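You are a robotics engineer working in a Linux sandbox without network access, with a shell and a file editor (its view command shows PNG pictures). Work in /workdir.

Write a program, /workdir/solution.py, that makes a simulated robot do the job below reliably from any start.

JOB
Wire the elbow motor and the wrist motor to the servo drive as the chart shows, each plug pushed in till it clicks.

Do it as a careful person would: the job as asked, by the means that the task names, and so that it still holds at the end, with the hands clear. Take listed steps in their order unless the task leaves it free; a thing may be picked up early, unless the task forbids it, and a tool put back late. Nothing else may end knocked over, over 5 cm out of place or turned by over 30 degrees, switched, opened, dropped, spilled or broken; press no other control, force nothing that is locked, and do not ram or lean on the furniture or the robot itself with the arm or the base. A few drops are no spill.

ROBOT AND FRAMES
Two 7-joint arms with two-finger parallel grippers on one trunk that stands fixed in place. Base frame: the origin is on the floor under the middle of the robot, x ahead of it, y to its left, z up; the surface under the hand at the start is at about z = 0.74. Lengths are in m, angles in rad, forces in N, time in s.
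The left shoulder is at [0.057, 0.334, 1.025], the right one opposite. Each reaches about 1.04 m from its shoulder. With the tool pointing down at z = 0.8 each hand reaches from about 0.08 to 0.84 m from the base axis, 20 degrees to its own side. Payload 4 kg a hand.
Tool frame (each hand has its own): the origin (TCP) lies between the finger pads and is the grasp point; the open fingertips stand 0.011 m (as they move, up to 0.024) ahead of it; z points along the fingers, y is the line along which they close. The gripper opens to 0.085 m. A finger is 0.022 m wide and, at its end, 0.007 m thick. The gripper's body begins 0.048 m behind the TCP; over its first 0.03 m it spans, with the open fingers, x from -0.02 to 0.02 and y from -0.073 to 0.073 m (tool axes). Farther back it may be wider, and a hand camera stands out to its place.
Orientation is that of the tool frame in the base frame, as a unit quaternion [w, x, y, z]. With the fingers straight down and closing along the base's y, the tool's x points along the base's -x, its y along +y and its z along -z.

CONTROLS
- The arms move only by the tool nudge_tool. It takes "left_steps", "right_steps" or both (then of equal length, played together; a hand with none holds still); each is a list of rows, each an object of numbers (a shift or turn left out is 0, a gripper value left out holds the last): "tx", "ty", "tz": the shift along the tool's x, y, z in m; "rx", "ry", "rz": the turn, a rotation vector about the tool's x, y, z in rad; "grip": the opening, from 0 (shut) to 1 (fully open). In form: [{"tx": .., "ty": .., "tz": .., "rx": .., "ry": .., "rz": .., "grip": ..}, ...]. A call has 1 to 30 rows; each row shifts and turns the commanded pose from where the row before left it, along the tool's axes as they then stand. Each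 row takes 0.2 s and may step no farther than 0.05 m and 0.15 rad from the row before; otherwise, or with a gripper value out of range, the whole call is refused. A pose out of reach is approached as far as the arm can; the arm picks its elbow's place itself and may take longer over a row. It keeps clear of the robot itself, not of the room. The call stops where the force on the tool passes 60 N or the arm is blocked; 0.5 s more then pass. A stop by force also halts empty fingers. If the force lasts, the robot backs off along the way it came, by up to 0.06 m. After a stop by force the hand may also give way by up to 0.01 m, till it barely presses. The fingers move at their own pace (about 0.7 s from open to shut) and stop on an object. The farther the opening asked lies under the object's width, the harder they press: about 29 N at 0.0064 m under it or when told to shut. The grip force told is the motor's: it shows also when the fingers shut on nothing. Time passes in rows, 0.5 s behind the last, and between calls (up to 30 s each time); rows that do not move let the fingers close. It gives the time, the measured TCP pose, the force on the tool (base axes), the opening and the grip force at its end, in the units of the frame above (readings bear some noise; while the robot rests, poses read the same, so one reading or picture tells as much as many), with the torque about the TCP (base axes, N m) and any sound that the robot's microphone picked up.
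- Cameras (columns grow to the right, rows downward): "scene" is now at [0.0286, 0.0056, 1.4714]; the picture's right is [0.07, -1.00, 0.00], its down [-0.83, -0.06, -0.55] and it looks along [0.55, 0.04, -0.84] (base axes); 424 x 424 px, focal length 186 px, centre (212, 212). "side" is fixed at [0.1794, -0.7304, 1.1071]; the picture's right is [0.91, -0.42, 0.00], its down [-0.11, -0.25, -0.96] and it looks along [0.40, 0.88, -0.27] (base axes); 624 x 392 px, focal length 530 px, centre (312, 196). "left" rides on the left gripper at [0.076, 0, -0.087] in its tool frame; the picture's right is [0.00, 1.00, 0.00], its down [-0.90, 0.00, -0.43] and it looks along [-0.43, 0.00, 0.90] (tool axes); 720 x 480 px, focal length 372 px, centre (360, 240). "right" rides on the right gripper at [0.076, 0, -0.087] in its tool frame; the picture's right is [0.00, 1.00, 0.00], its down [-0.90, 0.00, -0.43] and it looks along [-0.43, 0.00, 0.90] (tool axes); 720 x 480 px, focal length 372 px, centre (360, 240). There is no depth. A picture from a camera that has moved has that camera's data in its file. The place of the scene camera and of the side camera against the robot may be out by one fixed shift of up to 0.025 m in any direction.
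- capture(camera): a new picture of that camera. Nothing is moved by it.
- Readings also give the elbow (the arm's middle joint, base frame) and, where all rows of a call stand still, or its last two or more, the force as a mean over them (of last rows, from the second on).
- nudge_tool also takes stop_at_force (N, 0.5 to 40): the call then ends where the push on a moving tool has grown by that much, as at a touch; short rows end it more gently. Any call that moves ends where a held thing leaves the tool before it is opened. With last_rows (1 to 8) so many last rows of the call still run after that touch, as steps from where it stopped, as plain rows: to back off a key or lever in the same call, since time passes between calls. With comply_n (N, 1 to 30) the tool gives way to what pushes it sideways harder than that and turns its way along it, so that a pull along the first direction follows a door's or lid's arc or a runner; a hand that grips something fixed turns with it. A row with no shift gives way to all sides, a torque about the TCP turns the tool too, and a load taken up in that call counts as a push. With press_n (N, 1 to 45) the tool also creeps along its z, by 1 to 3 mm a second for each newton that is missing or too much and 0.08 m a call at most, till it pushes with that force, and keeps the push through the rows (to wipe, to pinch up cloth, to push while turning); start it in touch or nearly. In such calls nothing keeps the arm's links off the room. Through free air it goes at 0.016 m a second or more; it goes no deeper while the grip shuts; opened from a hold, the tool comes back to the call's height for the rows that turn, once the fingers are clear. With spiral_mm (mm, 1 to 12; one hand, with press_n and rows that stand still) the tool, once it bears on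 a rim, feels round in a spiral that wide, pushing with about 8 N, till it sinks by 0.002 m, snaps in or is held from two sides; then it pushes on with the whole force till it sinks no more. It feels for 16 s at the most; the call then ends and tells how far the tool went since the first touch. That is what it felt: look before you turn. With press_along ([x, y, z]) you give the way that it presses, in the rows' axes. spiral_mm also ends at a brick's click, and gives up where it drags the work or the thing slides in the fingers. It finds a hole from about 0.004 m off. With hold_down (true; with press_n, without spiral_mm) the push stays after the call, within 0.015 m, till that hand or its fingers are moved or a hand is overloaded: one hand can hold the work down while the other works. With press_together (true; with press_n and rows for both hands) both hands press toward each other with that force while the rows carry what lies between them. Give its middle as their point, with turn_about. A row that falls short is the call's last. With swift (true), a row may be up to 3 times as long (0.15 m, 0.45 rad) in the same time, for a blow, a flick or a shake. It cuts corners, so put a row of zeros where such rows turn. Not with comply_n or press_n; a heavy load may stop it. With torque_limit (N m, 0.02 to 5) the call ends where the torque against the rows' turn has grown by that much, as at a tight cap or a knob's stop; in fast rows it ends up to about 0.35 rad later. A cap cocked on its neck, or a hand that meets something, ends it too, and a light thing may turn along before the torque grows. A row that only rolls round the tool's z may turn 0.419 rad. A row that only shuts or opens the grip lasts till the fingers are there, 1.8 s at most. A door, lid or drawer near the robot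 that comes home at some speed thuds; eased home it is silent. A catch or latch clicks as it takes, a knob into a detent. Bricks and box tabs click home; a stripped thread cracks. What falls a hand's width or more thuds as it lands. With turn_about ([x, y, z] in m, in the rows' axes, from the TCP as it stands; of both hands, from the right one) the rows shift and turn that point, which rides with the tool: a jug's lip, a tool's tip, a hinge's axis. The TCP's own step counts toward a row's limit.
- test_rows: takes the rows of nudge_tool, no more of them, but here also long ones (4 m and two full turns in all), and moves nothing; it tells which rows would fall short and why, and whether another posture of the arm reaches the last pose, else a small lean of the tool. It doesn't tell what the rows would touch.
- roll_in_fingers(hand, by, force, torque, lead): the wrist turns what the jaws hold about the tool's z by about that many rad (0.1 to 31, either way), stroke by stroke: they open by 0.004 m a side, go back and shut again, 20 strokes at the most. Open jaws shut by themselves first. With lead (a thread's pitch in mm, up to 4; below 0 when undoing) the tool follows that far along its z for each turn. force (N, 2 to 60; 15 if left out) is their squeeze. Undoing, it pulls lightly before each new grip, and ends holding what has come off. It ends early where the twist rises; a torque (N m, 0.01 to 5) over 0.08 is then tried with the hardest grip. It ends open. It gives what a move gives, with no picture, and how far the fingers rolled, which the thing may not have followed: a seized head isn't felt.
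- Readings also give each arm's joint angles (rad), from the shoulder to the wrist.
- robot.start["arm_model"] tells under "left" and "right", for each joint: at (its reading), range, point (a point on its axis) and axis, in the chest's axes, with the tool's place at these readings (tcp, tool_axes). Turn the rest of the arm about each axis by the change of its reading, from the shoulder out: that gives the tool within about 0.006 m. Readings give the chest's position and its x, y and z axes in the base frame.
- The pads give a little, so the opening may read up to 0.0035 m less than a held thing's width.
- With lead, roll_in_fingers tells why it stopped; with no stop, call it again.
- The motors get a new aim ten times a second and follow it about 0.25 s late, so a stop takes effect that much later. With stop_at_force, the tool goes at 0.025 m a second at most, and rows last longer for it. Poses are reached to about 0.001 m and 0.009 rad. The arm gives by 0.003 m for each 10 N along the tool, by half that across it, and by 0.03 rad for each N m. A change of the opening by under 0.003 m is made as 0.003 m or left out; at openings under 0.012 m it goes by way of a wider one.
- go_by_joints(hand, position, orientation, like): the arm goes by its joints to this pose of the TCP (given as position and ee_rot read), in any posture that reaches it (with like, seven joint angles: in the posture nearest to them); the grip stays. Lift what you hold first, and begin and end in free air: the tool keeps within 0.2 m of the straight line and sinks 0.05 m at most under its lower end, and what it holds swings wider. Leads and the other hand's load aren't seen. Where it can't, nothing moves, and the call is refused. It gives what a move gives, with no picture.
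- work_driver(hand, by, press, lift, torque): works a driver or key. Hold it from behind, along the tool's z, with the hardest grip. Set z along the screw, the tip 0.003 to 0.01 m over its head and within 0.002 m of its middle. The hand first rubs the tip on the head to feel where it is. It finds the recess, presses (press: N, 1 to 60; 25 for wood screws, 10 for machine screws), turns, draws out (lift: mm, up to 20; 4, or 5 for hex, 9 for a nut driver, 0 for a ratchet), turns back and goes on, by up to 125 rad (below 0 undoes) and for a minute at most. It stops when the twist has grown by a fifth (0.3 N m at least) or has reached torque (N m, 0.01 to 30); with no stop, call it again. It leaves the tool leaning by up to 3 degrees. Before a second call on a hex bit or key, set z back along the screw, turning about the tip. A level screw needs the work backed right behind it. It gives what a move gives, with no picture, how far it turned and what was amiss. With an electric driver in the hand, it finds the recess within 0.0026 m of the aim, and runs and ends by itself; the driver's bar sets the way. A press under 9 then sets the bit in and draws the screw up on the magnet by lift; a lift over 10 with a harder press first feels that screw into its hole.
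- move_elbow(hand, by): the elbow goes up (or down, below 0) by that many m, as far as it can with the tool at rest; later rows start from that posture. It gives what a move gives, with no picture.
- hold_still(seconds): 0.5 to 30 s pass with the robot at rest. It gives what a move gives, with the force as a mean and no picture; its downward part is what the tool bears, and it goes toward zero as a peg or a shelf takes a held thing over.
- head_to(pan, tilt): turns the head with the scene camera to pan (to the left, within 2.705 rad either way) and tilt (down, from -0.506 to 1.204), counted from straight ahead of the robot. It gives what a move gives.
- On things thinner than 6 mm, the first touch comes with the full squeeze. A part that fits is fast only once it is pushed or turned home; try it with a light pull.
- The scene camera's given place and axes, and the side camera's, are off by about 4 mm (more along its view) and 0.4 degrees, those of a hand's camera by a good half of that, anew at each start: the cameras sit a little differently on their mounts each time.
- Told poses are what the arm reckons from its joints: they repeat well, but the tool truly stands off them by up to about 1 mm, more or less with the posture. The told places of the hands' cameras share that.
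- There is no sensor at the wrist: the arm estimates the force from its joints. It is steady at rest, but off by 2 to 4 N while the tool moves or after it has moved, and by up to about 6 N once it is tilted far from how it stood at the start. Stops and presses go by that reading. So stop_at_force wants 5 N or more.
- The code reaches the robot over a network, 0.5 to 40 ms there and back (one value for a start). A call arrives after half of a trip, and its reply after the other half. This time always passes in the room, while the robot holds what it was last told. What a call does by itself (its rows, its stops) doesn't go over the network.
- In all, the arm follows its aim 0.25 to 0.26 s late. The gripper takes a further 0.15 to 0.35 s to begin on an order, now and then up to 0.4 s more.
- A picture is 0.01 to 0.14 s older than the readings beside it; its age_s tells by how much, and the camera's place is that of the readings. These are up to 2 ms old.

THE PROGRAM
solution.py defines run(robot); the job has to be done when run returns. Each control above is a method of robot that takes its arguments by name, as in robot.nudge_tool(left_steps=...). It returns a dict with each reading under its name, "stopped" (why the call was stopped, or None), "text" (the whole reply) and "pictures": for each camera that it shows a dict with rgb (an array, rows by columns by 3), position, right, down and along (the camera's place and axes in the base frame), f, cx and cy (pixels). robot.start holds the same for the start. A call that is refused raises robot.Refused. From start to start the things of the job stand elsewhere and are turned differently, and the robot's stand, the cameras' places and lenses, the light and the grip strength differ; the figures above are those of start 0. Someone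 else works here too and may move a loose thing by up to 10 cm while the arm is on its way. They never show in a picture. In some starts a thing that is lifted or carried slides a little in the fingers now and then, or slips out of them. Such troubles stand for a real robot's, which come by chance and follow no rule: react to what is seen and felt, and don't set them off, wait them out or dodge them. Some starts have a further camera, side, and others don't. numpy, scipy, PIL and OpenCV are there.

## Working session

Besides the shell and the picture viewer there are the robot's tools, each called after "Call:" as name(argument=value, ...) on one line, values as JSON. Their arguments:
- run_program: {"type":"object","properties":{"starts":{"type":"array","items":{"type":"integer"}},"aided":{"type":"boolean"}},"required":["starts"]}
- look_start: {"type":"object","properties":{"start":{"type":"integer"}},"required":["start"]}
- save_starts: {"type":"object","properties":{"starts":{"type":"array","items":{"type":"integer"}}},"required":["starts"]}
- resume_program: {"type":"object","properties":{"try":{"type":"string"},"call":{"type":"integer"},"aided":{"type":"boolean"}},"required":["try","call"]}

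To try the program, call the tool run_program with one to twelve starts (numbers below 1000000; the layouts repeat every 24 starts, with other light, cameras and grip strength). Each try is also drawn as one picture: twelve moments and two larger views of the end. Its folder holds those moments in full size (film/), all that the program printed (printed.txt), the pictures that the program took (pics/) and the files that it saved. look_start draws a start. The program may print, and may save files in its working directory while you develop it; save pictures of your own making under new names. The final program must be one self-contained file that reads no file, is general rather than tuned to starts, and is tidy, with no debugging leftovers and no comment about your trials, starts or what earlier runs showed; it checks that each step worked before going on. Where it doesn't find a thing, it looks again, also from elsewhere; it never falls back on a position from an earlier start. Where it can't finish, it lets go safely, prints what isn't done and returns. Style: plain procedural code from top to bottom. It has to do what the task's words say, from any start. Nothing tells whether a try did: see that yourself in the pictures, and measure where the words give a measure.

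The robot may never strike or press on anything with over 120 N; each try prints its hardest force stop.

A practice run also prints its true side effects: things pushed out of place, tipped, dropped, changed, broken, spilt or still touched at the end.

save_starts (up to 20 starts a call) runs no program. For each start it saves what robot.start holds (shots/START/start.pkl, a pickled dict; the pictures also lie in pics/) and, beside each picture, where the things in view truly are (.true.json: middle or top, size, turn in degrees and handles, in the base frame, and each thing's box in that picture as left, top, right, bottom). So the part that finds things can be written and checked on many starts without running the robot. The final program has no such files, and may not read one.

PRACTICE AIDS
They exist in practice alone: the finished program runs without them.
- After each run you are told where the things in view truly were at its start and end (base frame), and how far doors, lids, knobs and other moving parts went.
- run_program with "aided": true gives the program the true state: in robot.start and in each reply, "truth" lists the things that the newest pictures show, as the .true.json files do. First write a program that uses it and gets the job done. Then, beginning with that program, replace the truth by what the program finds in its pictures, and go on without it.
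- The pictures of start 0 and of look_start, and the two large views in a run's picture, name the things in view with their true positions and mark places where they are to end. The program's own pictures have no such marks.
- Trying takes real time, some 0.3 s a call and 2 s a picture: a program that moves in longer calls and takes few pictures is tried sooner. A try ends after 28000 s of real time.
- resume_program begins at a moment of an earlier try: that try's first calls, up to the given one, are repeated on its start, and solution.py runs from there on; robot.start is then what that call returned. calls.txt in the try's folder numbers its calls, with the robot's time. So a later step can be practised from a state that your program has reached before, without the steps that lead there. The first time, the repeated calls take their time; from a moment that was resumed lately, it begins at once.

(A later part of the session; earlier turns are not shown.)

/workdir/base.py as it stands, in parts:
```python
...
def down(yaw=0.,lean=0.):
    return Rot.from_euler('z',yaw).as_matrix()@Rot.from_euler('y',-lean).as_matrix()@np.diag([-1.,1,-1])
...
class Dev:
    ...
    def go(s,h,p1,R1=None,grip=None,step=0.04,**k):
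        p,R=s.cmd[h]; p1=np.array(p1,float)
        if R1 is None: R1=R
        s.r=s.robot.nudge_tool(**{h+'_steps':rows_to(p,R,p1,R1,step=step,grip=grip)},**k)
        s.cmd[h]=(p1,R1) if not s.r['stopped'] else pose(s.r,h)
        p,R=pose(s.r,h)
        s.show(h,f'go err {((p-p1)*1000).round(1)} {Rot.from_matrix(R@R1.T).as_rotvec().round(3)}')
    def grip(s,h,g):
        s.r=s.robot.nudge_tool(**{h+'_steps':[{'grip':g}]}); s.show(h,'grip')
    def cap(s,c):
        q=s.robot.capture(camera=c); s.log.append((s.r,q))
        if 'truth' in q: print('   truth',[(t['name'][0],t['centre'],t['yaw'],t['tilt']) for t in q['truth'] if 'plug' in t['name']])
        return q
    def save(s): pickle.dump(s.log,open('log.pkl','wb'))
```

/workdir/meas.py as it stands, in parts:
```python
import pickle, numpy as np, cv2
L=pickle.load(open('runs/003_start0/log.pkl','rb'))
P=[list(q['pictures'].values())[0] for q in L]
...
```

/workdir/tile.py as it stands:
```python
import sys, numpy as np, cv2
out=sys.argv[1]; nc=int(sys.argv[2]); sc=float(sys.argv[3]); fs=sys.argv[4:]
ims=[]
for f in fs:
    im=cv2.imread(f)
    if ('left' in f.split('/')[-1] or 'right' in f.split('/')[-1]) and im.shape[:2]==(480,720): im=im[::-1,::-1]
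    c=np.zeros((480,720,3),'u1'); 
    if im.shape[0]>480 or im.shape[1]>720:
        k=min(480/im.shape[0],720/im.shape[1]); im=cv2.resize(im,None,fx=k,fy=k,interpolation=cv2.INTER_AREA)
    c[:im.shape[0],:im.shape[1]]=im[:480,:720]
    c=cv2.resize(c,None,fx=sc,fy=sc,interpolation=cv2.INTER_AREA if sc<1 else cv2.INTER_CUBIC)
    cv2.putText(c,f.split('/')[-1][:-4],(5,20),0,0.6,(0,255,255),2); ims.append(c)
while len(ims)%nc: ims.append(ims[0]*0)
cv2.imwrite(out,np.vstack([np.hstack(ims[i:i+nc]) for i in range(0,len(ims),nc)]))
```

```bash
cd /workdir; grep -E "^(go|grip)" runs/005_start0/printed.txt | cut -c1-170 | tail -n +7; cat > crop.py <<'E'
import sys, numpy as np, cv2
out=sys.argv[1]; nc=int(sys.argv[2]); sc=float(sys.argv[3]); x0,y0,x1,y1=map(int,sys.argv[4].split(',')); fs=sys.argv[5:]
ims=[]
for f in fs:
    im=cv2.imread(f)[::-1,::-1][y0:y1,x0:x1]
    im=(255*(im/255.)**0.7).astype('u1')
    c=cv2.resize(im,None,fx=sc,fy=sc,interpolation=cv2.INTER_CUBIC)
    cv2.putText(c,f.split('/')[-1][:-4],(5,20),0,0.6,(0,255,255),2); ims.append(c)
while len(ims)%nc: ims.append(ims[0]*0)
cv2.imwrite(out,np.vstack([np.hstack(ims[i:i+nc]) for i in range(0,len(ims),nc)]))
E
python3 crop.py v/a.png 6 2.5 300,20,400,240 $(ls runs/005_start0/pics/*right.png | grep -v 000_ | head -10)
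```

```text
go err [ 0.4  0.1 -0.1] [ 0.002 -0.006  0.   ] 9.2 right [0.5864, -0.1954, 0.8076] F [-1.1, 0.1, 1.6] M [-0.14, -0.12, 0.0] w 0.0161 28.4 None [] {}
go err [-3.5 -0.1 -0.8] [-0.002  0.012  0.002] 10.0 right [0.5905, -0.1956, 0.8069] F [-7.3, -2.1, 5.3] M [-0.01, 0.08, -0.12] w 0.0161 29.1 None [] {}
go err [ 0.8 -0.5 -0.3] [0. 0. 0.] 10.7 right [0.5868, -0.197, 0.8074] F [-0.4, -0.7, 0.9] M [-0.03, -0.07, 0.06] w 0.0161 28.3 None [] {}
go err [-3.5  0.  -1. ] [0.    0.01  0.002] 11.5 right [0.5905, -0.1965, 0.8067] F [-8.6, -1.0, 3.1] M [-0.1, -0.25, 0.07] w 0.0161 29.0 None [] {}
go err [ 0.7 -0.3 -0. ] [0.002 0.    0.   ] 12.2 right [0.5867, -0.1978, 0.8077] F [1.6, 0.8, -0.4] M [-0.2, 0.36, 0.2] w 0.0161 28.3 None [] {}
go err [-3.6 -0.1 -1.1] [0.    0.008 0.002] 13.0 right [0.5904, -0.1976, 0.8066] F [-8.3, -1.3, 2.1] M [-0.25, 0.11, -0.05] w 0.0161 29.0 None [] {}
go err [ 0.6 -0.6 -0.1] [0.002 0.    0.   ] 13.7 right [0.5866, -0.1991, 0.8076] F [0.3, 0.6, 2.2] M [-0.21, 0.02, 0.03] w 0.0161 29.0 None [] {}
go err [-1.5 -2.  -0.4] [-0.004  0.006 -0.004] 14.4 right [0.5925, -0.2005, 0.8073] F [-6.0, -3.0, 3.9] M [-0.27, -0.45, -0.15] w 0.0161 28.4 None [] {}
go err [ 0.6 -0.7 -0.4] [0. 0. 0.] 15.2 right [0.5866, -0.1992, 0.8083] F [0.7, 0.5, 0.5] M [-0.17, 0.03, 0.1] w 0.0161 28.8 None [] {}
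go err [-1.6 -2.1 -1.4] [-0.002  0.006 -0.004] 15.9 right [0.5924, -0.2006, 0.8073] F [-2.6, -1.6, 3.5] M [-0.4, -0.08, -0.08] w 0.0161 28.4 None [] {}
go err [ 0.2 -0.2 -0.1] [0.    0.002 0.   ] 16.7 right [0.5862, -0.1987, 0.8096] F [0.7, 0.8, 1.5] M [-0.08, 0.01, -0.01] w 0.0161 28.8 None [] {}
go err [-3.4  0.3 -1.2] [0.    0.008 0.002] 17.4 right [0.5906, -0.1982, 0.8085] F [-5.9, 0.3, 4.4] M [-0.4, 0.18, 0.02] w 0.0161 28.8 None [] {}
go err [-6.3  0.2 -1. ] [-0.002  0.016  0.004] 18.2 right [0.5907, -0.1983, 0.8087] F [-12.0, 0.1, 6.7] M [-0.36, 0.18, 0.03] w 0.0161 28.9 None [] {}
go err [-9.2  0.3 -0.8] [-0.004  0.022  0.004] 18.9 right [0.5908, -0.1982, 0.8089] F [-17.5, -0.8, 8.4] M [-0.38, 0.23, 0.01] w 0.0161 28.4 None [] {}
go err [-11.9   0.1  -1.9] [-0.004  0.026  0.004] 19.6 right [0.5911, -0.1984, 0.8078] F [-21.5, -1.3, 7.5] M [-0.4, 0.23, 0.02] w 0.0161 28.8 None [] {}
go err [-14.4   0.1  -2.3] [-0.006  0.032  0.008] 20.4 right [0.5916, -0.1984, 0.8074] F [-26.9, -1.7, 8.3] M [-0.47, 0.27, 0.1] w 0.0161 28.8 None [] {}
go err [-16.8   0.   -3.4] [-0.006  0.04   0.008] 21.1 right [0.5922, -0.1985, 0.8063] F [-31.1, -2.7, 8.3] M [-0.51, 0.34, 0.11] w 0.0156 28.2 None [] {}
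go err [-6.   0.3 -4.2] [0.    0.02  0.006] 21.9 right [0.592, -0.1982, 0.8055] F [-9.7, 2.1, 0.0] M [-0.45, 0.18, 0.08] w 0.0156 28.9 None [] {}
go err [-3.2  0.1 -3.1] [0.    0.014 0.004] 22.6 right [0.5918, -0.1984, 0.8066] F [-6.0, 2.8, -0.8] M [-0.43, 0.28, 0.0] w 0.0156 29.0 None [] {}
go err [-9.1  0.1 -2.8] [-0.002  0.022  0.006] 23.3 right [0.5919, -0.1984, 0.8069] F [-15.3, 0.9, 2.8] M [-0.37, 0.32, 0.04] w 0.0156 29.2 None [] {}
grip 24.9 right [0.5919, -0.1982, 0.8067] F [-0.3, 2.4, 1.5] M [-0.35, 0.14, 0.08] w 0.0345 0.1 None [] {}
go err [-0.2 -0.4  0.4] [ 0.     0.    -0.004] 26.0 right [0.5798, -0.1949, 0.9004] F [0.2, 0.5, 0.4] M [-0.15, 0.0, 0.06] w 0.0345 0.0 None [] {}
```

View /workdir/v/a.png

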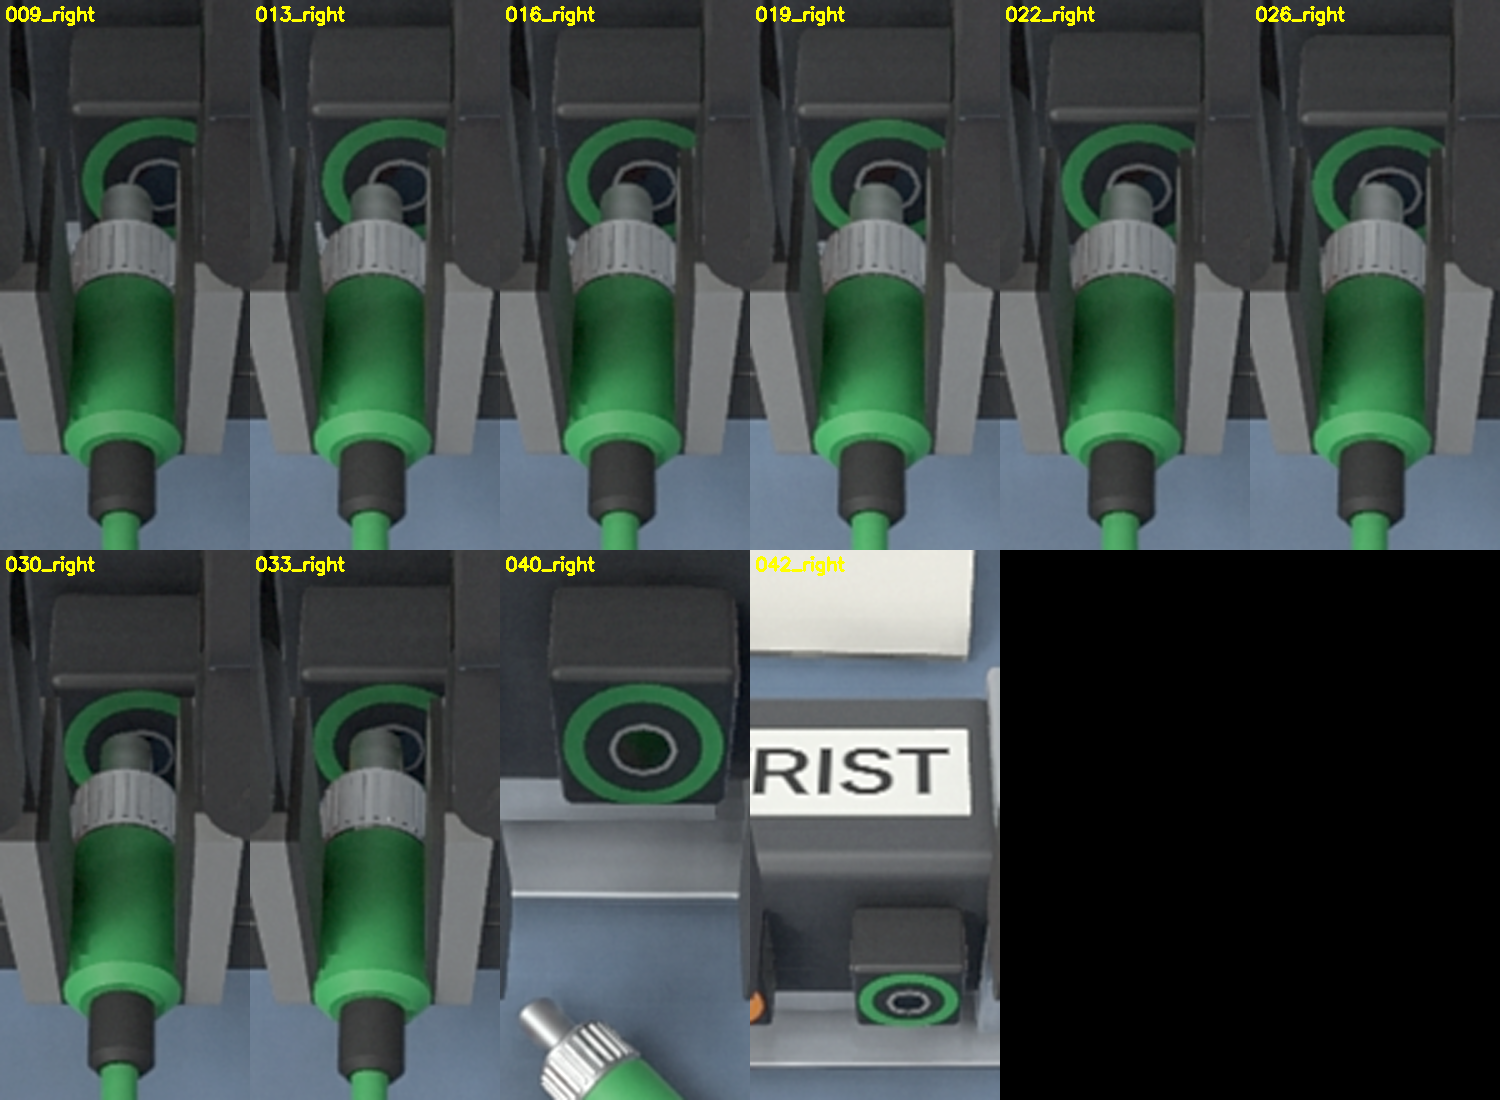

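```bash
cd /workdir; cat base.py > solution.py; cat >> solution.py <<'E'
def run(robot):
    d=Dev(robot); h='right'
    d.go('left',[0.45,0.35,1.0],down())
    a=np.array([np.cos(.38),np.sin(.38),0]); c=np.array([0.539,-0.245,0])-0.006*a
    d.go(h,c+[0,0,0.80],down(0.38),grip=0.4)
    z=0.7657
    d.go(h,c+[0,0,z],step=0.01)
    d.grip(h,0)
    d.go(h,c+[0,0,z+0.041])
    y,dz=-0.2005,0.042
    d.go(h,[0.58,y,z+dz],down())
    d.go(h,[0.586,y,z+dz],down()); d.cap(h)
    for x in (0.594,0.597,0.600,0.603,0.606,0.609,0.612,0.615,0.618):
        d.go(h,[x,y,z+dz],down())
        if x in (0.6,0.606,0.612): d.cap(h)
        if d.r['right_wrist_force'][0]<-30: break
    d.go(h,[0.601,y,z+dz],down())
    d.go(h,[0.599,y,z+dz],down())
    d.go(h,[0.597,y,z+dz],down())
    d.go(h,[0.602,y,z+dz],down())
    d.grip(h,0.4); d.cap(h)
    d.go(h,[0.58,-0.1945,0.9],down()); d.cap(h); d.cap('side')
    # second plug of the same lead
    t=[t for t in d.cap('scene')['truth'] if 'plug' in t['name']][6]
    yaw=np.radians(t['yaw']+90); a=np.array([np.cos(yaw),np.sin(yaw),0]); c=np.array([*t['centre'][:2],0])-0.006*a
    d.go(h,c+[0,0,0.85],down(yaw),grip=0.4); d.cap(h)
    d.go(h,c+[0,0,z],step=0.01)
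    d.grip(h,0)
    d.go(h,c+[0,0,z+0.06]); d.cap('side')
    d.go(h,[0.55,-0.0485,z+0.06],down()); d.cap('side')
    d.go(h,[0.583,-0.0485,z+dz],down()); d.cap(h)
    d.go(h,[0.62,-0.0485,z+dz],step=0.003,stop_at_force=22); d.cap(h)
    print(d.r['text'])
    d.grip(h,0.4); d.cap(h)
    d.go(h,[0.58,-0.0485,0.95],down()); d.cap(h); d.cap('side')
    d.save()
E
```

```text
(no output)
```

Call:
run_program(starts=[0], aided=true)

```text
start 0: the program ran to its end; ended at 36 s after 47 calls; force stops 0; side effects: none; picture: runs/006_start0/film.png
truly, at the start (base frame, m): orange lead middle [0.465, 0.404, 0.744]; orange plug middle [0.589, 0.408, 0.749], turned -127.0 degrees; orange plug middle [0.495, 0.283, 0.749], turned -127.0 degrees; green lead middle [0.501, 0.04, 0.743]; green plug middle [0.589, 0.127, 0.748], turned -84.0 degrees; green plug middle [0.605, -0.028, 0.748], turned -84.0 degrees; orange lead middle [0.444, -0.101, 0.744]; orange plug middle [0.489, 0.014, 0.749], turned -60.0 degrees; orange plug middle [0.566, -0.122, 0.749], turned -60.0 degrees; green lead middle [0.415, -0.215, 0.744]; green plug middle [0.469, -0.109, 0.749], turned -68.0 degrees; green plug middle [0.539, -0.245, 0.748], turned -68.0 degrees
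truly, at the end (base frame, m): orange lead middle [0.465, 0.404, 0.744]; orange plug middle [0.589, 0.408, 0.749], turned -127.0 degrees; orange plug middle [0.495, 0.283, 0.749], turned -127.0 degrees; green lead middle [0.501, 0.04, 0.743]; green plug middle [0.589, 0.127, 0.748], turned -84.0 degrees; green plug middle [0.605, -0.027, 0.748], turned -84.0 degrees; orange lead middle [0.444, -0.101, 0.744]; orange plug middle [0.489, 0.014, 0.749], turned -60.0 degrees; orange plug middle [0.566, -0.122, 0.749], turned -60.0 degrees; green lead middle [0.505, -0.127, 0.759]; green plug middle [0.594, -0.044, 0.748], turned -88.0 degrees; green plug middle [0.607, -0.2, 0.789], turned -90.0 degrees; wiring chart middle [0.912, -0.017, 0.873], turned -92.0 degrees
.589, 0.127, 0.748], -84.0, 90), ('g', [0.605, -0.028, 0.748], -84.0, 90), ('o', [0.489, 0.014, 0.749], -60.0, 90), ('o', [0.566, -0.122, 0.749], -60.0, 90), ('g', [0.596, -0.048, 0.79], -90.0, 88), ('g', [0.607, -0.2, 0.789], -90.0, 92)]
t: 32.8
left_position: [0.45, 0.3503, 1.0003]
left_ee_rot: [-0.001, -0.002, 1.0, -0.001]
left_wrist_force: [0.0, -0.9, 1.4]
left_moment: [0.2, -0.15, -0.11]
left_gripper_width: 0.0851
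left_grasp_force: 0.1
left_joint angles: [-0.771, 0.408, -1.0, 1.705, 0.36, 1.229, 2.824]
left_elbow: [0.17, 0.449, 1.413]
right_position: [0.5915, -0.0483, 0.8069]
right_ee_rot: [-0.006, -0.001, 1.0, -0.001]
right_wrist_force: [-0.3, 0.2, 2.7]
right_moment: [-0.08, 0.11, 0.08]
right_gripper_width: 0.0152
right_grasp_force: 29.1
right_joint angles: [0.182, 1.033, -0.681, 1.171, 0.628, 1.152, 2.274]
right_elbow: [0.415, -0.272, 1.244]
right joints allow a turn about the tool's z of: [6.283, -0.873]
chest position: [0.0001, -0.0, 1.0247]
chest axes: [[1.0, 0.0, 0.0], [0.0, 1.0, 0.0], [0.0, 0.0, 1.0]]
head pan, tilt: [0.066, 0.99]
stopped in row 9 (right hand): the force on the tool changed by as much as was asked; the commanded pose now lies on the row's line, as far along as the tool got
grip 34.0 right [0.5914, -0.0491, 0.8075] F [0.6, 1.1, 2.4] M [-0.15, 0.12, -0.01] w 0.034 0.1 None [] {}
   truth [('o', [0.589, 0.408, 0.749], -127.0, 90), ('o', [0.495, 0.283, 0.749], -127.0, 90), ('g', [0.589, 0.127, 0.748], -84.0, 90), ('g', [0.605, -0.027, 0.748], -84.0, 90), ('o', [0.489, 0.014, 0.749], -60.0, 90), ('o', [0.566, -0.122, 0.749], -60.0, 90), ('g', [0.594, -0.044, 0.748], -88.0, 90), ('g', [0.607, -0.2, 0.789], -90.0, 92)]
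go err [-2.2 -0.4  1.2] [ 0.002 -0.012  0.002] 35.5 right [0.5778, -0.0489, 0.9512] F [0.2, -0.6, 2.3] M [0.22, 0.02, 0.05] w 0.034 0.1 None [] {}
   truth [('o', [0.589, 0.408, 0.749], -127.0, 90), ('o', [0.495, 0.283, 0.749], -127.0, 90), ('g', [0.589, 0.127, 0.748], -84.0, 90), ('g', [0.605, -0.027, 0.748], -84.0, 90), ('o', [0.489, 0.014, 0.749], -60.0, 90), ('o', [0.566, -0.122, 0.749], -60.0, 90), ('g', [0.594, -0.044, 0.748], -88.0, 90), ('g', [0.607, -0.2, 0.789], -90.0, 92)]
   truth [('o', [0.589, 0.408, 0.749], -127.0, 90), ('o', [0.495, 0.283, 0.749], -127.0, 90), ('g', [0.589, 0.127, 0.748], -84.0, 90), ('g', [0.605, -0.027, 0.748], -84.0, 90), ('o', [0.489, 0.014, 0.749], -60.0, 90), ('o', [0.566, -0.122, 0.749], -60.0, 90), ('g', [0.594, -0.044, 0.748], -88.0, 90), ('g', [0.607, -0.2, 0.789], -90.0, 92)]
```

```bash
cd /workdir; R=$(ls -d runs/* | tail -1); grep -E "^(go|grip)" $R/printed.txt | cut -c1-330 | tail -n +7; python3 tile.py v/a.png 3 0.75 $(ls $R/pics/*.png | grep -v 000_ | tail -n +4| grep -v scene|head -12)
```

```text
go err [ 0.3  0.4 -0.7] [-0.004  0.002  0.   ] 9.3 right [0.5863, -0.2001, 0.807] F [-0.6, 0.2, 1.9] M [-0.15, -0.05, -0.01] w 0.0161 28.7 None [] {}
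go err [-0.7 -0.5  0.1] [-0.004  0.004  0.   ] 10.0 right [0.5933, -0.201, 0.8078] F [-2.2, -1.4, 4.4] M [0.0, 0.11, 0.02] w 0.0161 28.4 None [] {}
go err [-2.8 -0.4  0.2] [-0.004  0.006  0.   ] 10.8 right [0.5942, -0.2009, 0.8079] F [-5.8, -2.3, 3.7] M [-0.07, -0.03, 0.05] w 0.0161 28.9 None [] {}
go err [-3.4 -0.4  0.4] [-0.006  0.006  0.   ] 11.5 right [0.5966, -0.2009, 0.8081] F [-6.6, -1.5, 3.5] M [-0.08, -0.04, 0.06] w 0.0161 28.9 None [] {}
go err [-5.5 -0.3  0.3] [-0.004  0.012  0.002] 12.2 right [0.5975, -0.2008, 0.808] F [-9.9, -1.8, 3.8] M [-0.2, 0.28, 0.08] w 0.0161 28.9 None [] {}
go err [-7.2 -0.3  0.4] [-0.008  0.014  0.002] 13.0 right [0.5988, -0.2008, 0.8081] F [-15.0, -2.5, 6.5] M [-0.26, 0.21, -0.01] w 0.0161 29.5 None [] {}
go err [-6.3 -0.2  0.4] [-0.006  0.012  0.004] 13.7 right [0.6027, -0.2007, 0.8081] F [-14.6, -0.9, 6.0] M [-0.34, -0.04, -0.04] w 0.0161 28.7 None ['heard: snap'] {'heard': 'snap'}
go err [-9.1 -0.2  0.3] [-0.006  0.02   0.006] 14.5 right [0.6029, -0.2007, 0.808] F [-20.1, -0.6, 7.5] M [-0.36, 0.01, -0.07] w 0.0161 29.0 None [] {}
go err [-11.8   0.   -0.5] [-0.008  0.024  0.004] 15.2 right [0.6032, -0.2005, 0.8072] F [-22.3, -1.5, 8.6] M [-0.38, 0.13, -0.09] w 0.0161 28.8 None [] {}
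go err [-14.5   0.   -0.6] [-0.01   0.034  0.004] 16.0 right [0.6035, -0.2005, 0.8071] F [-27.6, -2.6, 9.6] M [-0.4, 0.26, -0.06] w 0.0161 28.4 None [] {}
go err [ 2.  -0.3 -1.5] [-0.002  0.002  0.002] 16.7 right [0.603, -0.2008, 0.8062] F [3.7, 1.7, -2.3] M [-0.17, -0.1, -0.05] w 0.0161 28.9 None [] {}
go err [ 3.9 -0.3 -1.6] [-0.002 -0.002  0.   ] 17.4 right [0.6029, -0.2008, 0.8061] F [5.0, 2.1, -2.0] M [-0.2, -0.17, 0.0] w 0.0161 28.7 None [] {}
go err [ 4.9 -0.4 -1.7] [ 0.    -0.004  0.   ] 18.1 right [0.6019, -0.2009, 0.806] F [8.9, 2.6, -4.0] M [-0.23, -0.11, 0.02] w 0.0161 28.8 None [] {}
go err [-0.2 -0.4 -1.5] [-0.002  0.006  0.002] 18.9 right [0.6018, -0.2009, 0.8062] F [1.4, 1.1, -2.0] M [-0.2, 0.08, 0.05] w 0.0161 29.0 None [] {}
grip 20.4 right [0.6019, -0.2009, 0.8064] F [0.5, 0.6, 1.4] M [-0.14, -0.05, -0.05] w 0.0345 0.0 None [] {}
go err [-0.2 -0.1 -0.1] [-0.002 -0.004  0.002] 21.6 right [0.5798, -0.1946, 0.8999] F [-0.1, 1.6, 0.7] M [-0.26, -0.02, 0.04] w 0.0345 0.0 None [] {}
go err [ 0.1 -0.2  0.1] [ 0.002 -0.006  0.006] 23.4 right [0.4552, -0.0967, 0.8501] F [-0.7, -1.1, 2.4] M [0.22, -0.26, 0.11] w 0.0345 0.2 None [] {}
go err [-0.1 -0.4 -0.5] [ 0.003 -0.001  0.002] 25.8 right [0.455, -0.0969, 0.7652] F [0.2, 0.6, 2.9] M [-0.15, -0.02, 0.01] w 0.0345 0.1 None [] {}
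grip 26.9 right [0.455, -0.0968, 0.7654] F [0.2, 0.7, 3.3] M [-0.16, -0.02, 0.03] w 0.0156 28.8 None [] {}
go err [-0.2 -0.9  0.2] [ 0.005 -0.003  0.002] 27.8 right [0.4549, -0.0974, 0.8259] F [-0.1, 1.5, 2.2] M [-0.25, -0.02, 0.1] w 0.0156 28.7 None [] {}
go err [-0.3 -0.3  0.1] [-0.002  0.     0.004] 29.7 right [0.5497, -0.0488, 0.8258] F [-1.2, -0.3, 0.6] M [0.0, -0.29, 0.16] w 0.0156 29.4 None [] {}
go err [ 0.1 -0.3 -0.3] [-0.002  0.002  0.004] 30.5 right [0.5831, -0.0488, 0.8074] F [-0.7, -0.4, 2.3] M [-0.07, -0.15, -0.15] w 0.0156 29.4 None [] {}
go err [-28.5   0.2  -0.8] [-0.002  0.012  0.002] 32.8 right [0.5915, -0.0483, 0.8069] F [-0.3, 0.2, 2.7] M [-0.08, 0.11, 0.08] w 0.0152 29.1 stopped in row 9 (right hand): the force on the tool changed by as much as was asked; the commanded pose now lies on the row's line, as far along as the tool got ["stopped in row 9 (right 
grip 34.0 right [0.5914, -0.0491, 0.8075] F [0.6, 1.1, 2.4] M [-0.15, 0.12, -0.01] w 0.034 0.1 None [] {}
go err [-2.2 -0.4  1.2] [ 0.002 -0.012  0.002] 35.5 right [0.5778, -0.0489, 0.9512] F [0.2, -0.6, 2.3] M [0.22, 0.02, 0.05] w 0.034 0.1 None [] {}
```

View /workdir/v/a.png

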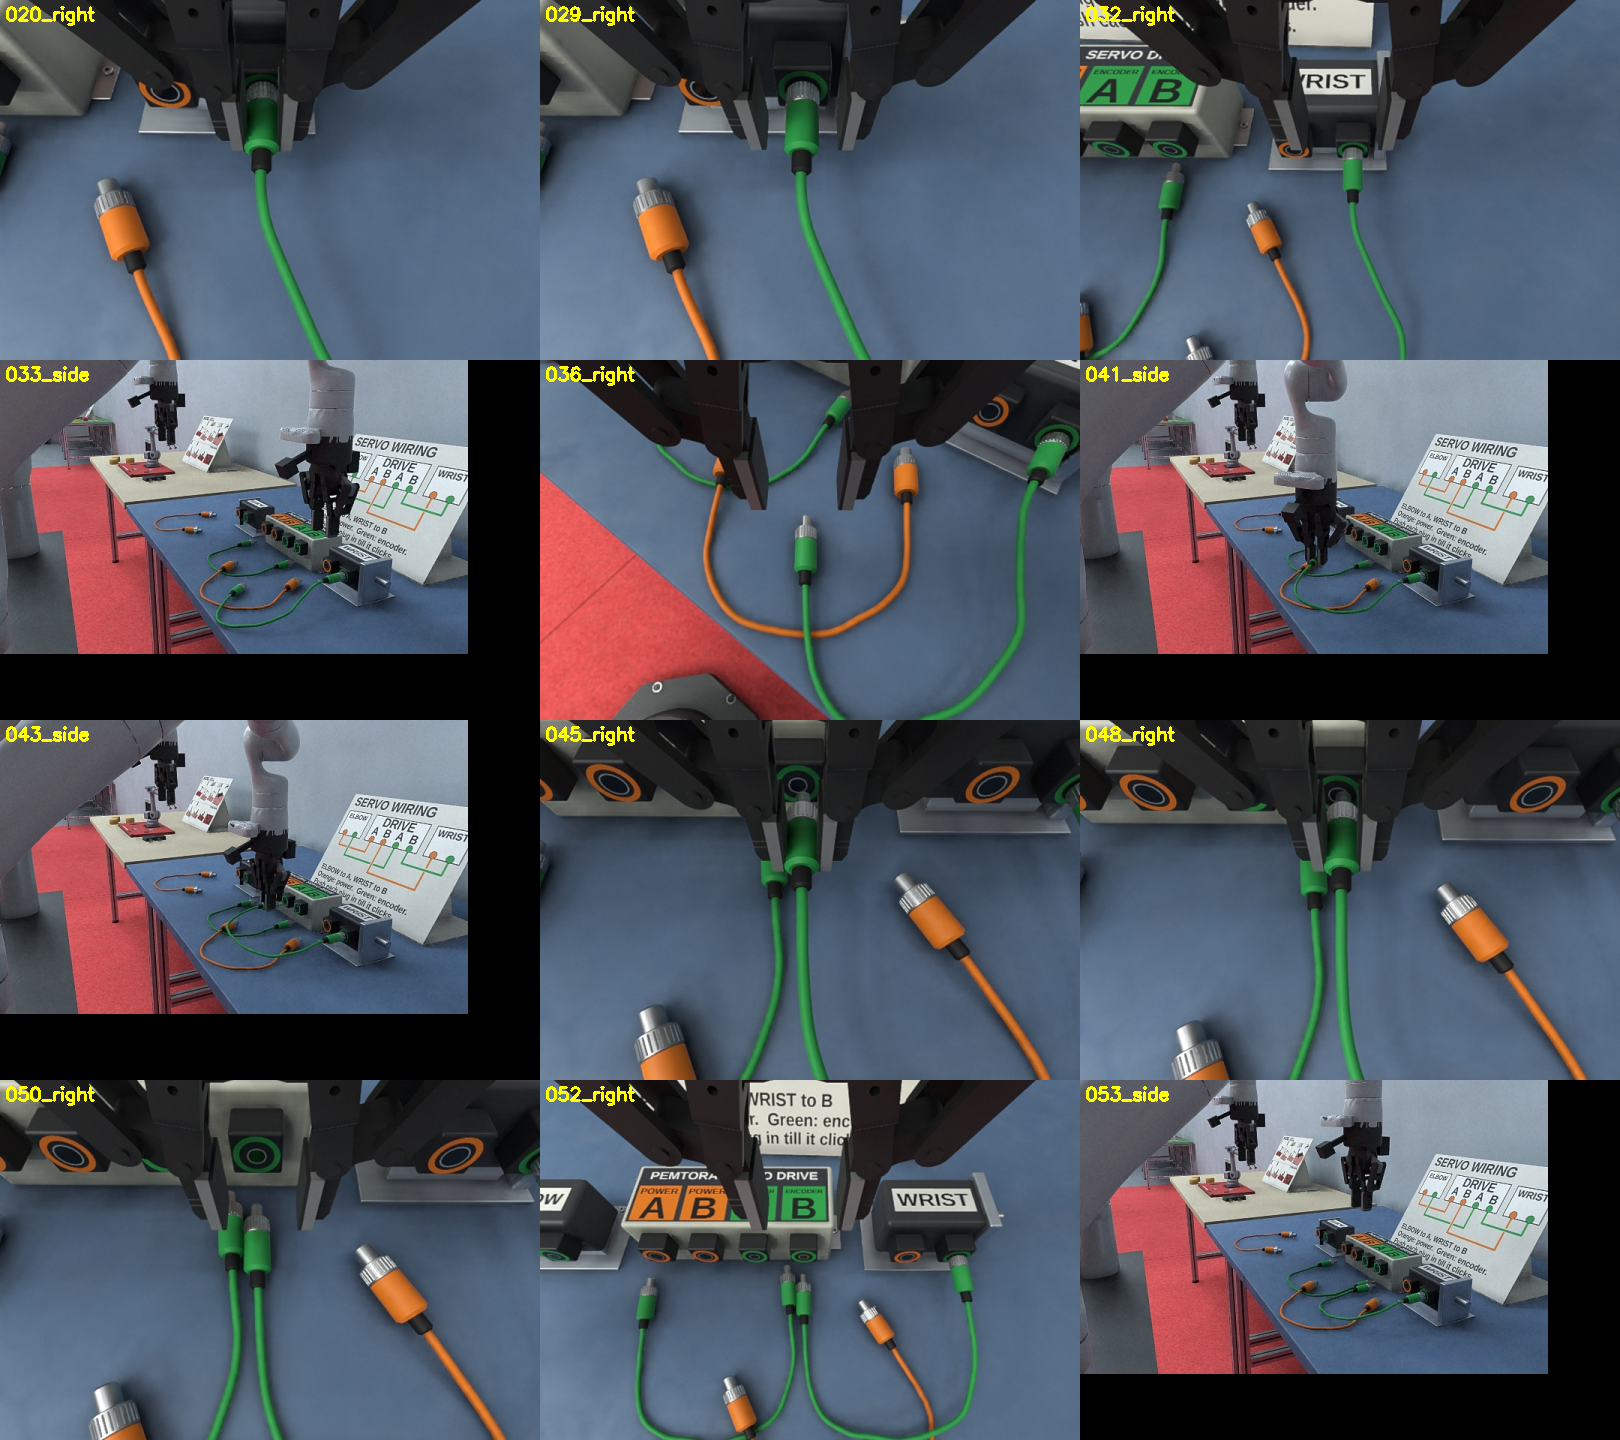

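```bash
cd /workdir
cat > vis0.py <<'E'
import numpy as np, cv2
from scipy.optimize import least_squares
from scipy.spatial.transform import Rotation as Rot
TABLE=0.74
SOCKET_Y=np.array([0.224,0.176,0.072,0.024,-0.024,-0.072,-0.176,-0.224])
SOCKET_COLOUR=['orange','green','orange','orange','green','green','orange','green']
SOCKET_H=0.049
RING=0.0118
def view(pic):
    rgb=cv2.GaussianBlur(pic['rgb'].astype(np.float32),(0,0),0.6)
    r,g,b=rgb[...,0],rgb[...,1],rgb[...,2]
    v={'at':np.array(pic['position'],float),'axes':np.array([pic['right'],pic['down'],pic['along']],float).T,'f':pic['f'],'c':np.array([pic['cx']-.5,pic['cy']-.5]),'rgb':rgb}
    v['green']=np.clip((g-np.maximum(r,b))/(g+12)/0.4,0,1)
    v['orange']=np.clip(np.minimum(r-g,g-b)/(r+12)/0.25,0,1)
    return v
def project(v,X):
    q=(X-v['at'])@v['axes']
    return v['c']+v['f']*q[...,:2]/np.maximum(q[...,2:],1e-3)
def sample(img,uv,border=0):
    u=np.asarray(uv,np.float32).reshape(-1,2); n=len(u)
    pad=np.zeros(((-n)%1024,2),np.float32)
    m=np.vstack([u,pad]).reshape(-1,1024,2)
    o=cv2.remap(img,m,None,cv2.INTER_LINEAR,borderValue=border)
    return o.reshape(-1,*img.shape[2:])[:n].reshape(*uv.shape[:-1],*img.shape[2:])
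def turn(yaw): return Rot.from_euler('z',yaw).as_matrix()
def ring_points(radius,n):
    a=np.arange(n)*2*np.pi/n
    c=np.stack([0*a,np.cos(a),np.sin(a)],1)
    return np.stack([0*SOCKET_Y,SOCKET_Y,0*SOCKET_Y],1)[:,None]+radius*c
def search_row(views,xs,ys,yaws):
    best=(-1,)
    grid=np.stack(np.meshgrid(xs,ys,[TABLE+SOCKET_H],indexing='ij'),-1).reshape(-1,3)
    for yaw in yaws:
        tot=0
        for v in views:
            for k in range(8):
                pts=np.concatenate([ring_points(RING,8)[k],ring_points(0.002,2)[k],ring_points(0.021,4)[k][:3]])@turn(yaw).T
                s=sample(v[SOCKET_COLOUR[k]],project(v,grid[:,None]+pts))
                tot=tot+np.maximum(s[:,:8].mean(1)-0.5*s[:,8:10].mean(1)-s[:,10:].mean(1),0)
        i=tot.argmax()
        if tot[i]>best[0]: best=(tot[i],grid[i],yaw)
    return best
E
cat > t1.py <<'E'
from vis0 import *
import pickle,time,json
out={}
for s in range(24):
    d=pickle.load(open(f'shots/{s}/start.pkl','rb')); t=time.time()
    V=[view(d['pictures'][h]) for h in ('left','right')]
    r=[search_row([v],np.arange(0.4,0.85,0.003),np.arange(-0.3,0.3,0.003),[0]) for v in V]
    r2=search_row([view(d['pictures']['scene'])],np.arange(0.4,0.85,0.003),np.arange(-0.3,0.3,0.003),[0])
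    print(s,[(round(float(a[0]),2),a[1][:2].round(3).tolist()) for a in r+[r2]],round(time.time()-t,1))
    out[s]=max(r,key=lambda a:a[0])[1].tolist()
json.dump(out,open('rows.json','w'))
E
python3 t1.py
```

```text
0 [(2.57, [0.625, 0.036]), (4.2, [0.625, 0.03]), (0.69, [0.754, 0.018])] 0.7
1 [(1.63, [0.625, -0.069]), (2.73, [0.622, -0.072]), (0.56, [0.733, -0.093])] 0.6
2 [(1.86, [0.529, 0.03]), (2.04, [0.526, 0.027]), (0.66, [0.604, 0.018])] 0.7
3 [(2.45, [0.622, -0.018]), (3.04, [0.622, -0.021]), (0.59, [0.76, -0.018])] 0.6
4 [(0.82, [0.421, 0.096]), (1.47, [0.616, 0.066]), (1.15, [0.502, 0.021])] 0.6
5 [(2.02, [0.676, 0.033]), (2.94, [0.676, 0.027]), (0.74, [0.76, 0.042])] 0.6
6 [(3.05, [0.574, -0.018]), (2.09, [0.577, -0.024]), (0.58, [0.679, 0.006])] 0.6
7 [(3.18, [0.526, -0.066]), (2.4, [0.523, -0.072]), (0.72, [0.553, -0.057])] 0.6
8 [(1.1, [0.616, -0.087]), (1.49, [0.523, -0.066]), (0.77, [0.52, -0.048])] 0.6
9 [(1.49, [0.661, -0.141]), (1.88, [0.577, -0.12]), (0.8, [0.694, -0.141])] 0.6
10 [(1.49, [0.676, 0.234]), (1.9, [0.673, 0.03]), (0.45, [0.778, 0.06])] 0.6
11 [(1.85, [0.52, 0.033]), (2.17, [0.526, 0.027]), (0.59, [0.643, 0.015])] 0.6
12 [(2.89, [0.673, -0.069]), (4.1, [0.673, -0.072]), (0.65, [0.793, -0.063])] 0.6
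13 [(1.7, [0.625, 0.03]), (2.73, [0.622, 0.03]), (0.57, [0.727, 0.015])] 0.7
14 [(1.95, [0.673, 0.033]), (2.28, [0.676, 0.027]), (0.69, [0.778, 0.027])] 0.6
15 [(2.22, [0.625, -0.117]), (2.89, [0.625, -0.117]), (0.64, [0.712, -0.12])] 0.6
16 [(1.84, [0.577, 0.033]), (2.54, [0.577, 0.03]), (0.7, [0.706, 0.018])] 0.6
17 [(1.97, [0.628, -0.018]), (2.31, [0.628, -0.021]), (0.54, [0.754, -0.033])] 0.6
18 [(1.3, [0.613, -0.087]), (1.09, [0.613, -0.057]), (0.52, [0.643, -0.096])] 0.6
19 [(3.22, [0.571, -0.075]), (1.36, [0.574, -0.27]), (0.46, [0.667, -0.048])] 0.6
20 [(1.51, [0.673, -0.057]), (2.07, [0.58, -0.024]), (0.69, [0.571, -0.021])] 0.6
21 [(2.71, [0.625, 0.081]), (3.81, [0.625, 0.075]), (0.61, [0.736, 0.102])] 0.7
22 [(1.63, [0.529, -0.018]), (1.58, [0.526, -0.024]), (0.63, [0.616, -0.054])] 0.7
23 [(1.49, [0.619, 0.006]), (2.02, [0.526, 0.03]), (0.56, [0.619, 0.045])] 0.6
```

```bash
cd /workdir; cat > t2.py <<'E'
from vis0 import *
import pickle
L=pickle.load(open('runs/003_start0/log.pkl','rb'))
P=[list(q['pictures'].values())[0] for q in L]
L=pickle.load(open('runs/006_start0/log.pkl','rb'))
Q=[list(q['pictures'].values())[0] for r,q in L]
ims=[]
for p,z in [(P[0],.82),(P[1],.82),(Q[-2],.82),(Q[-2],.74)]:
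    v=view(p)
    x,y=np.meshgrid(np.arange(0.78,0.58,-0.0005),np.arange(0.33,-0.33,-0.0005),indexing='ij')
    im=sample(v['rgb'],project(v,np.stack([x,y,0*x+z],-1))).astype('u1')[...,::-1].copy()[50:350]
    for i in range(0,300,20): cv2.line(im,(0,i),(15,i),(0,255,255)); cv2.putText(im,str(int(round((0.755-i*0.0005-0.625)*1000))),(17,i+4),0,.35,(0,255,255))
    for i in range(0,1320,40): cv2.line(im,(i,0),(i,10),(0,255,255)); cv2.putText(im,str(int(round((0.33-i*0.0005-0.03)*1000))),(i,20),0,.35,(0,255,255))
    ims.append(im)
cv2.imwrite('v/a.png',np.vstack(ims))
E
python3 t2.py
```

```text
(no output)
```

View /workdir/v/a.png

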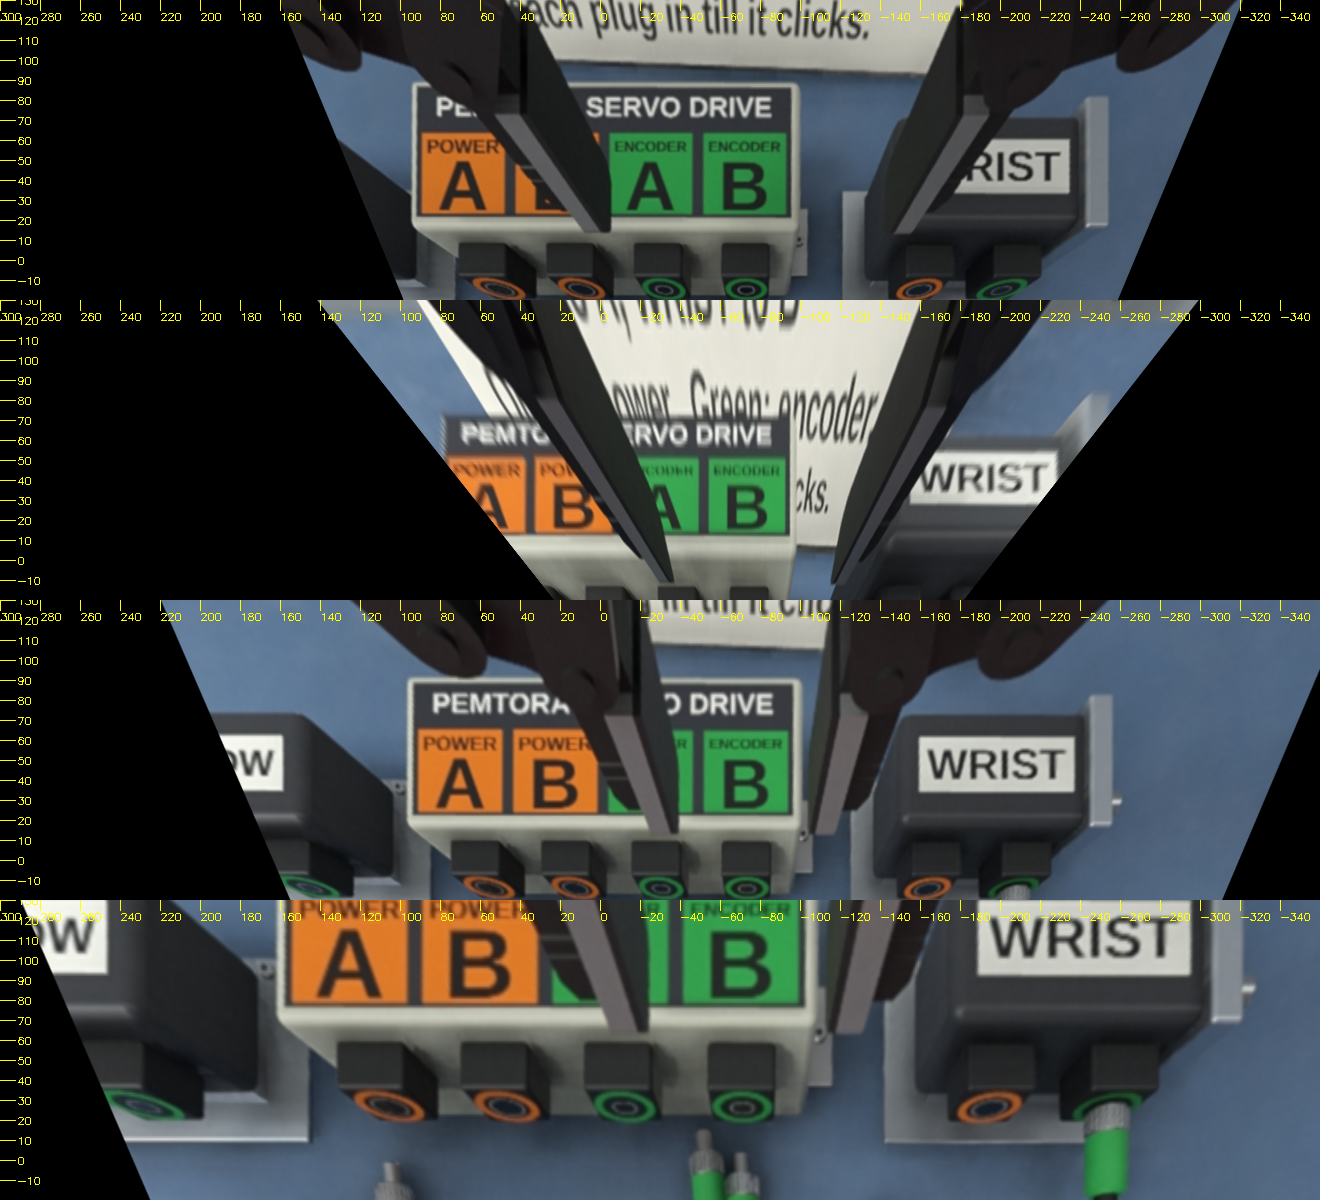

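```bash
cd /workdir; python3 crop.py v/a.png 3 1.35 160,70,560,200 shots/{0,1,2,4,5,7,10,13,17,21,22,23}/pics/000_left.png;  python3 crop.py v/b.png 2 4 110,60,260,200 shots/{0,5}/pics/000_right.png; python3 - <<'E'
import cv2,numpy as np
a=cv2.imread('/workdir/v/a.png');b=cv2.imread('/workdir/v/b.png')
b=np.pad(b,((0,0),(0,a.shape[1]-b.shape[1]),(0,0)))
cv2.imwrite('/workdir/v/a.png',np.vstack([a,b]))
E
```

```text
(no output)
```

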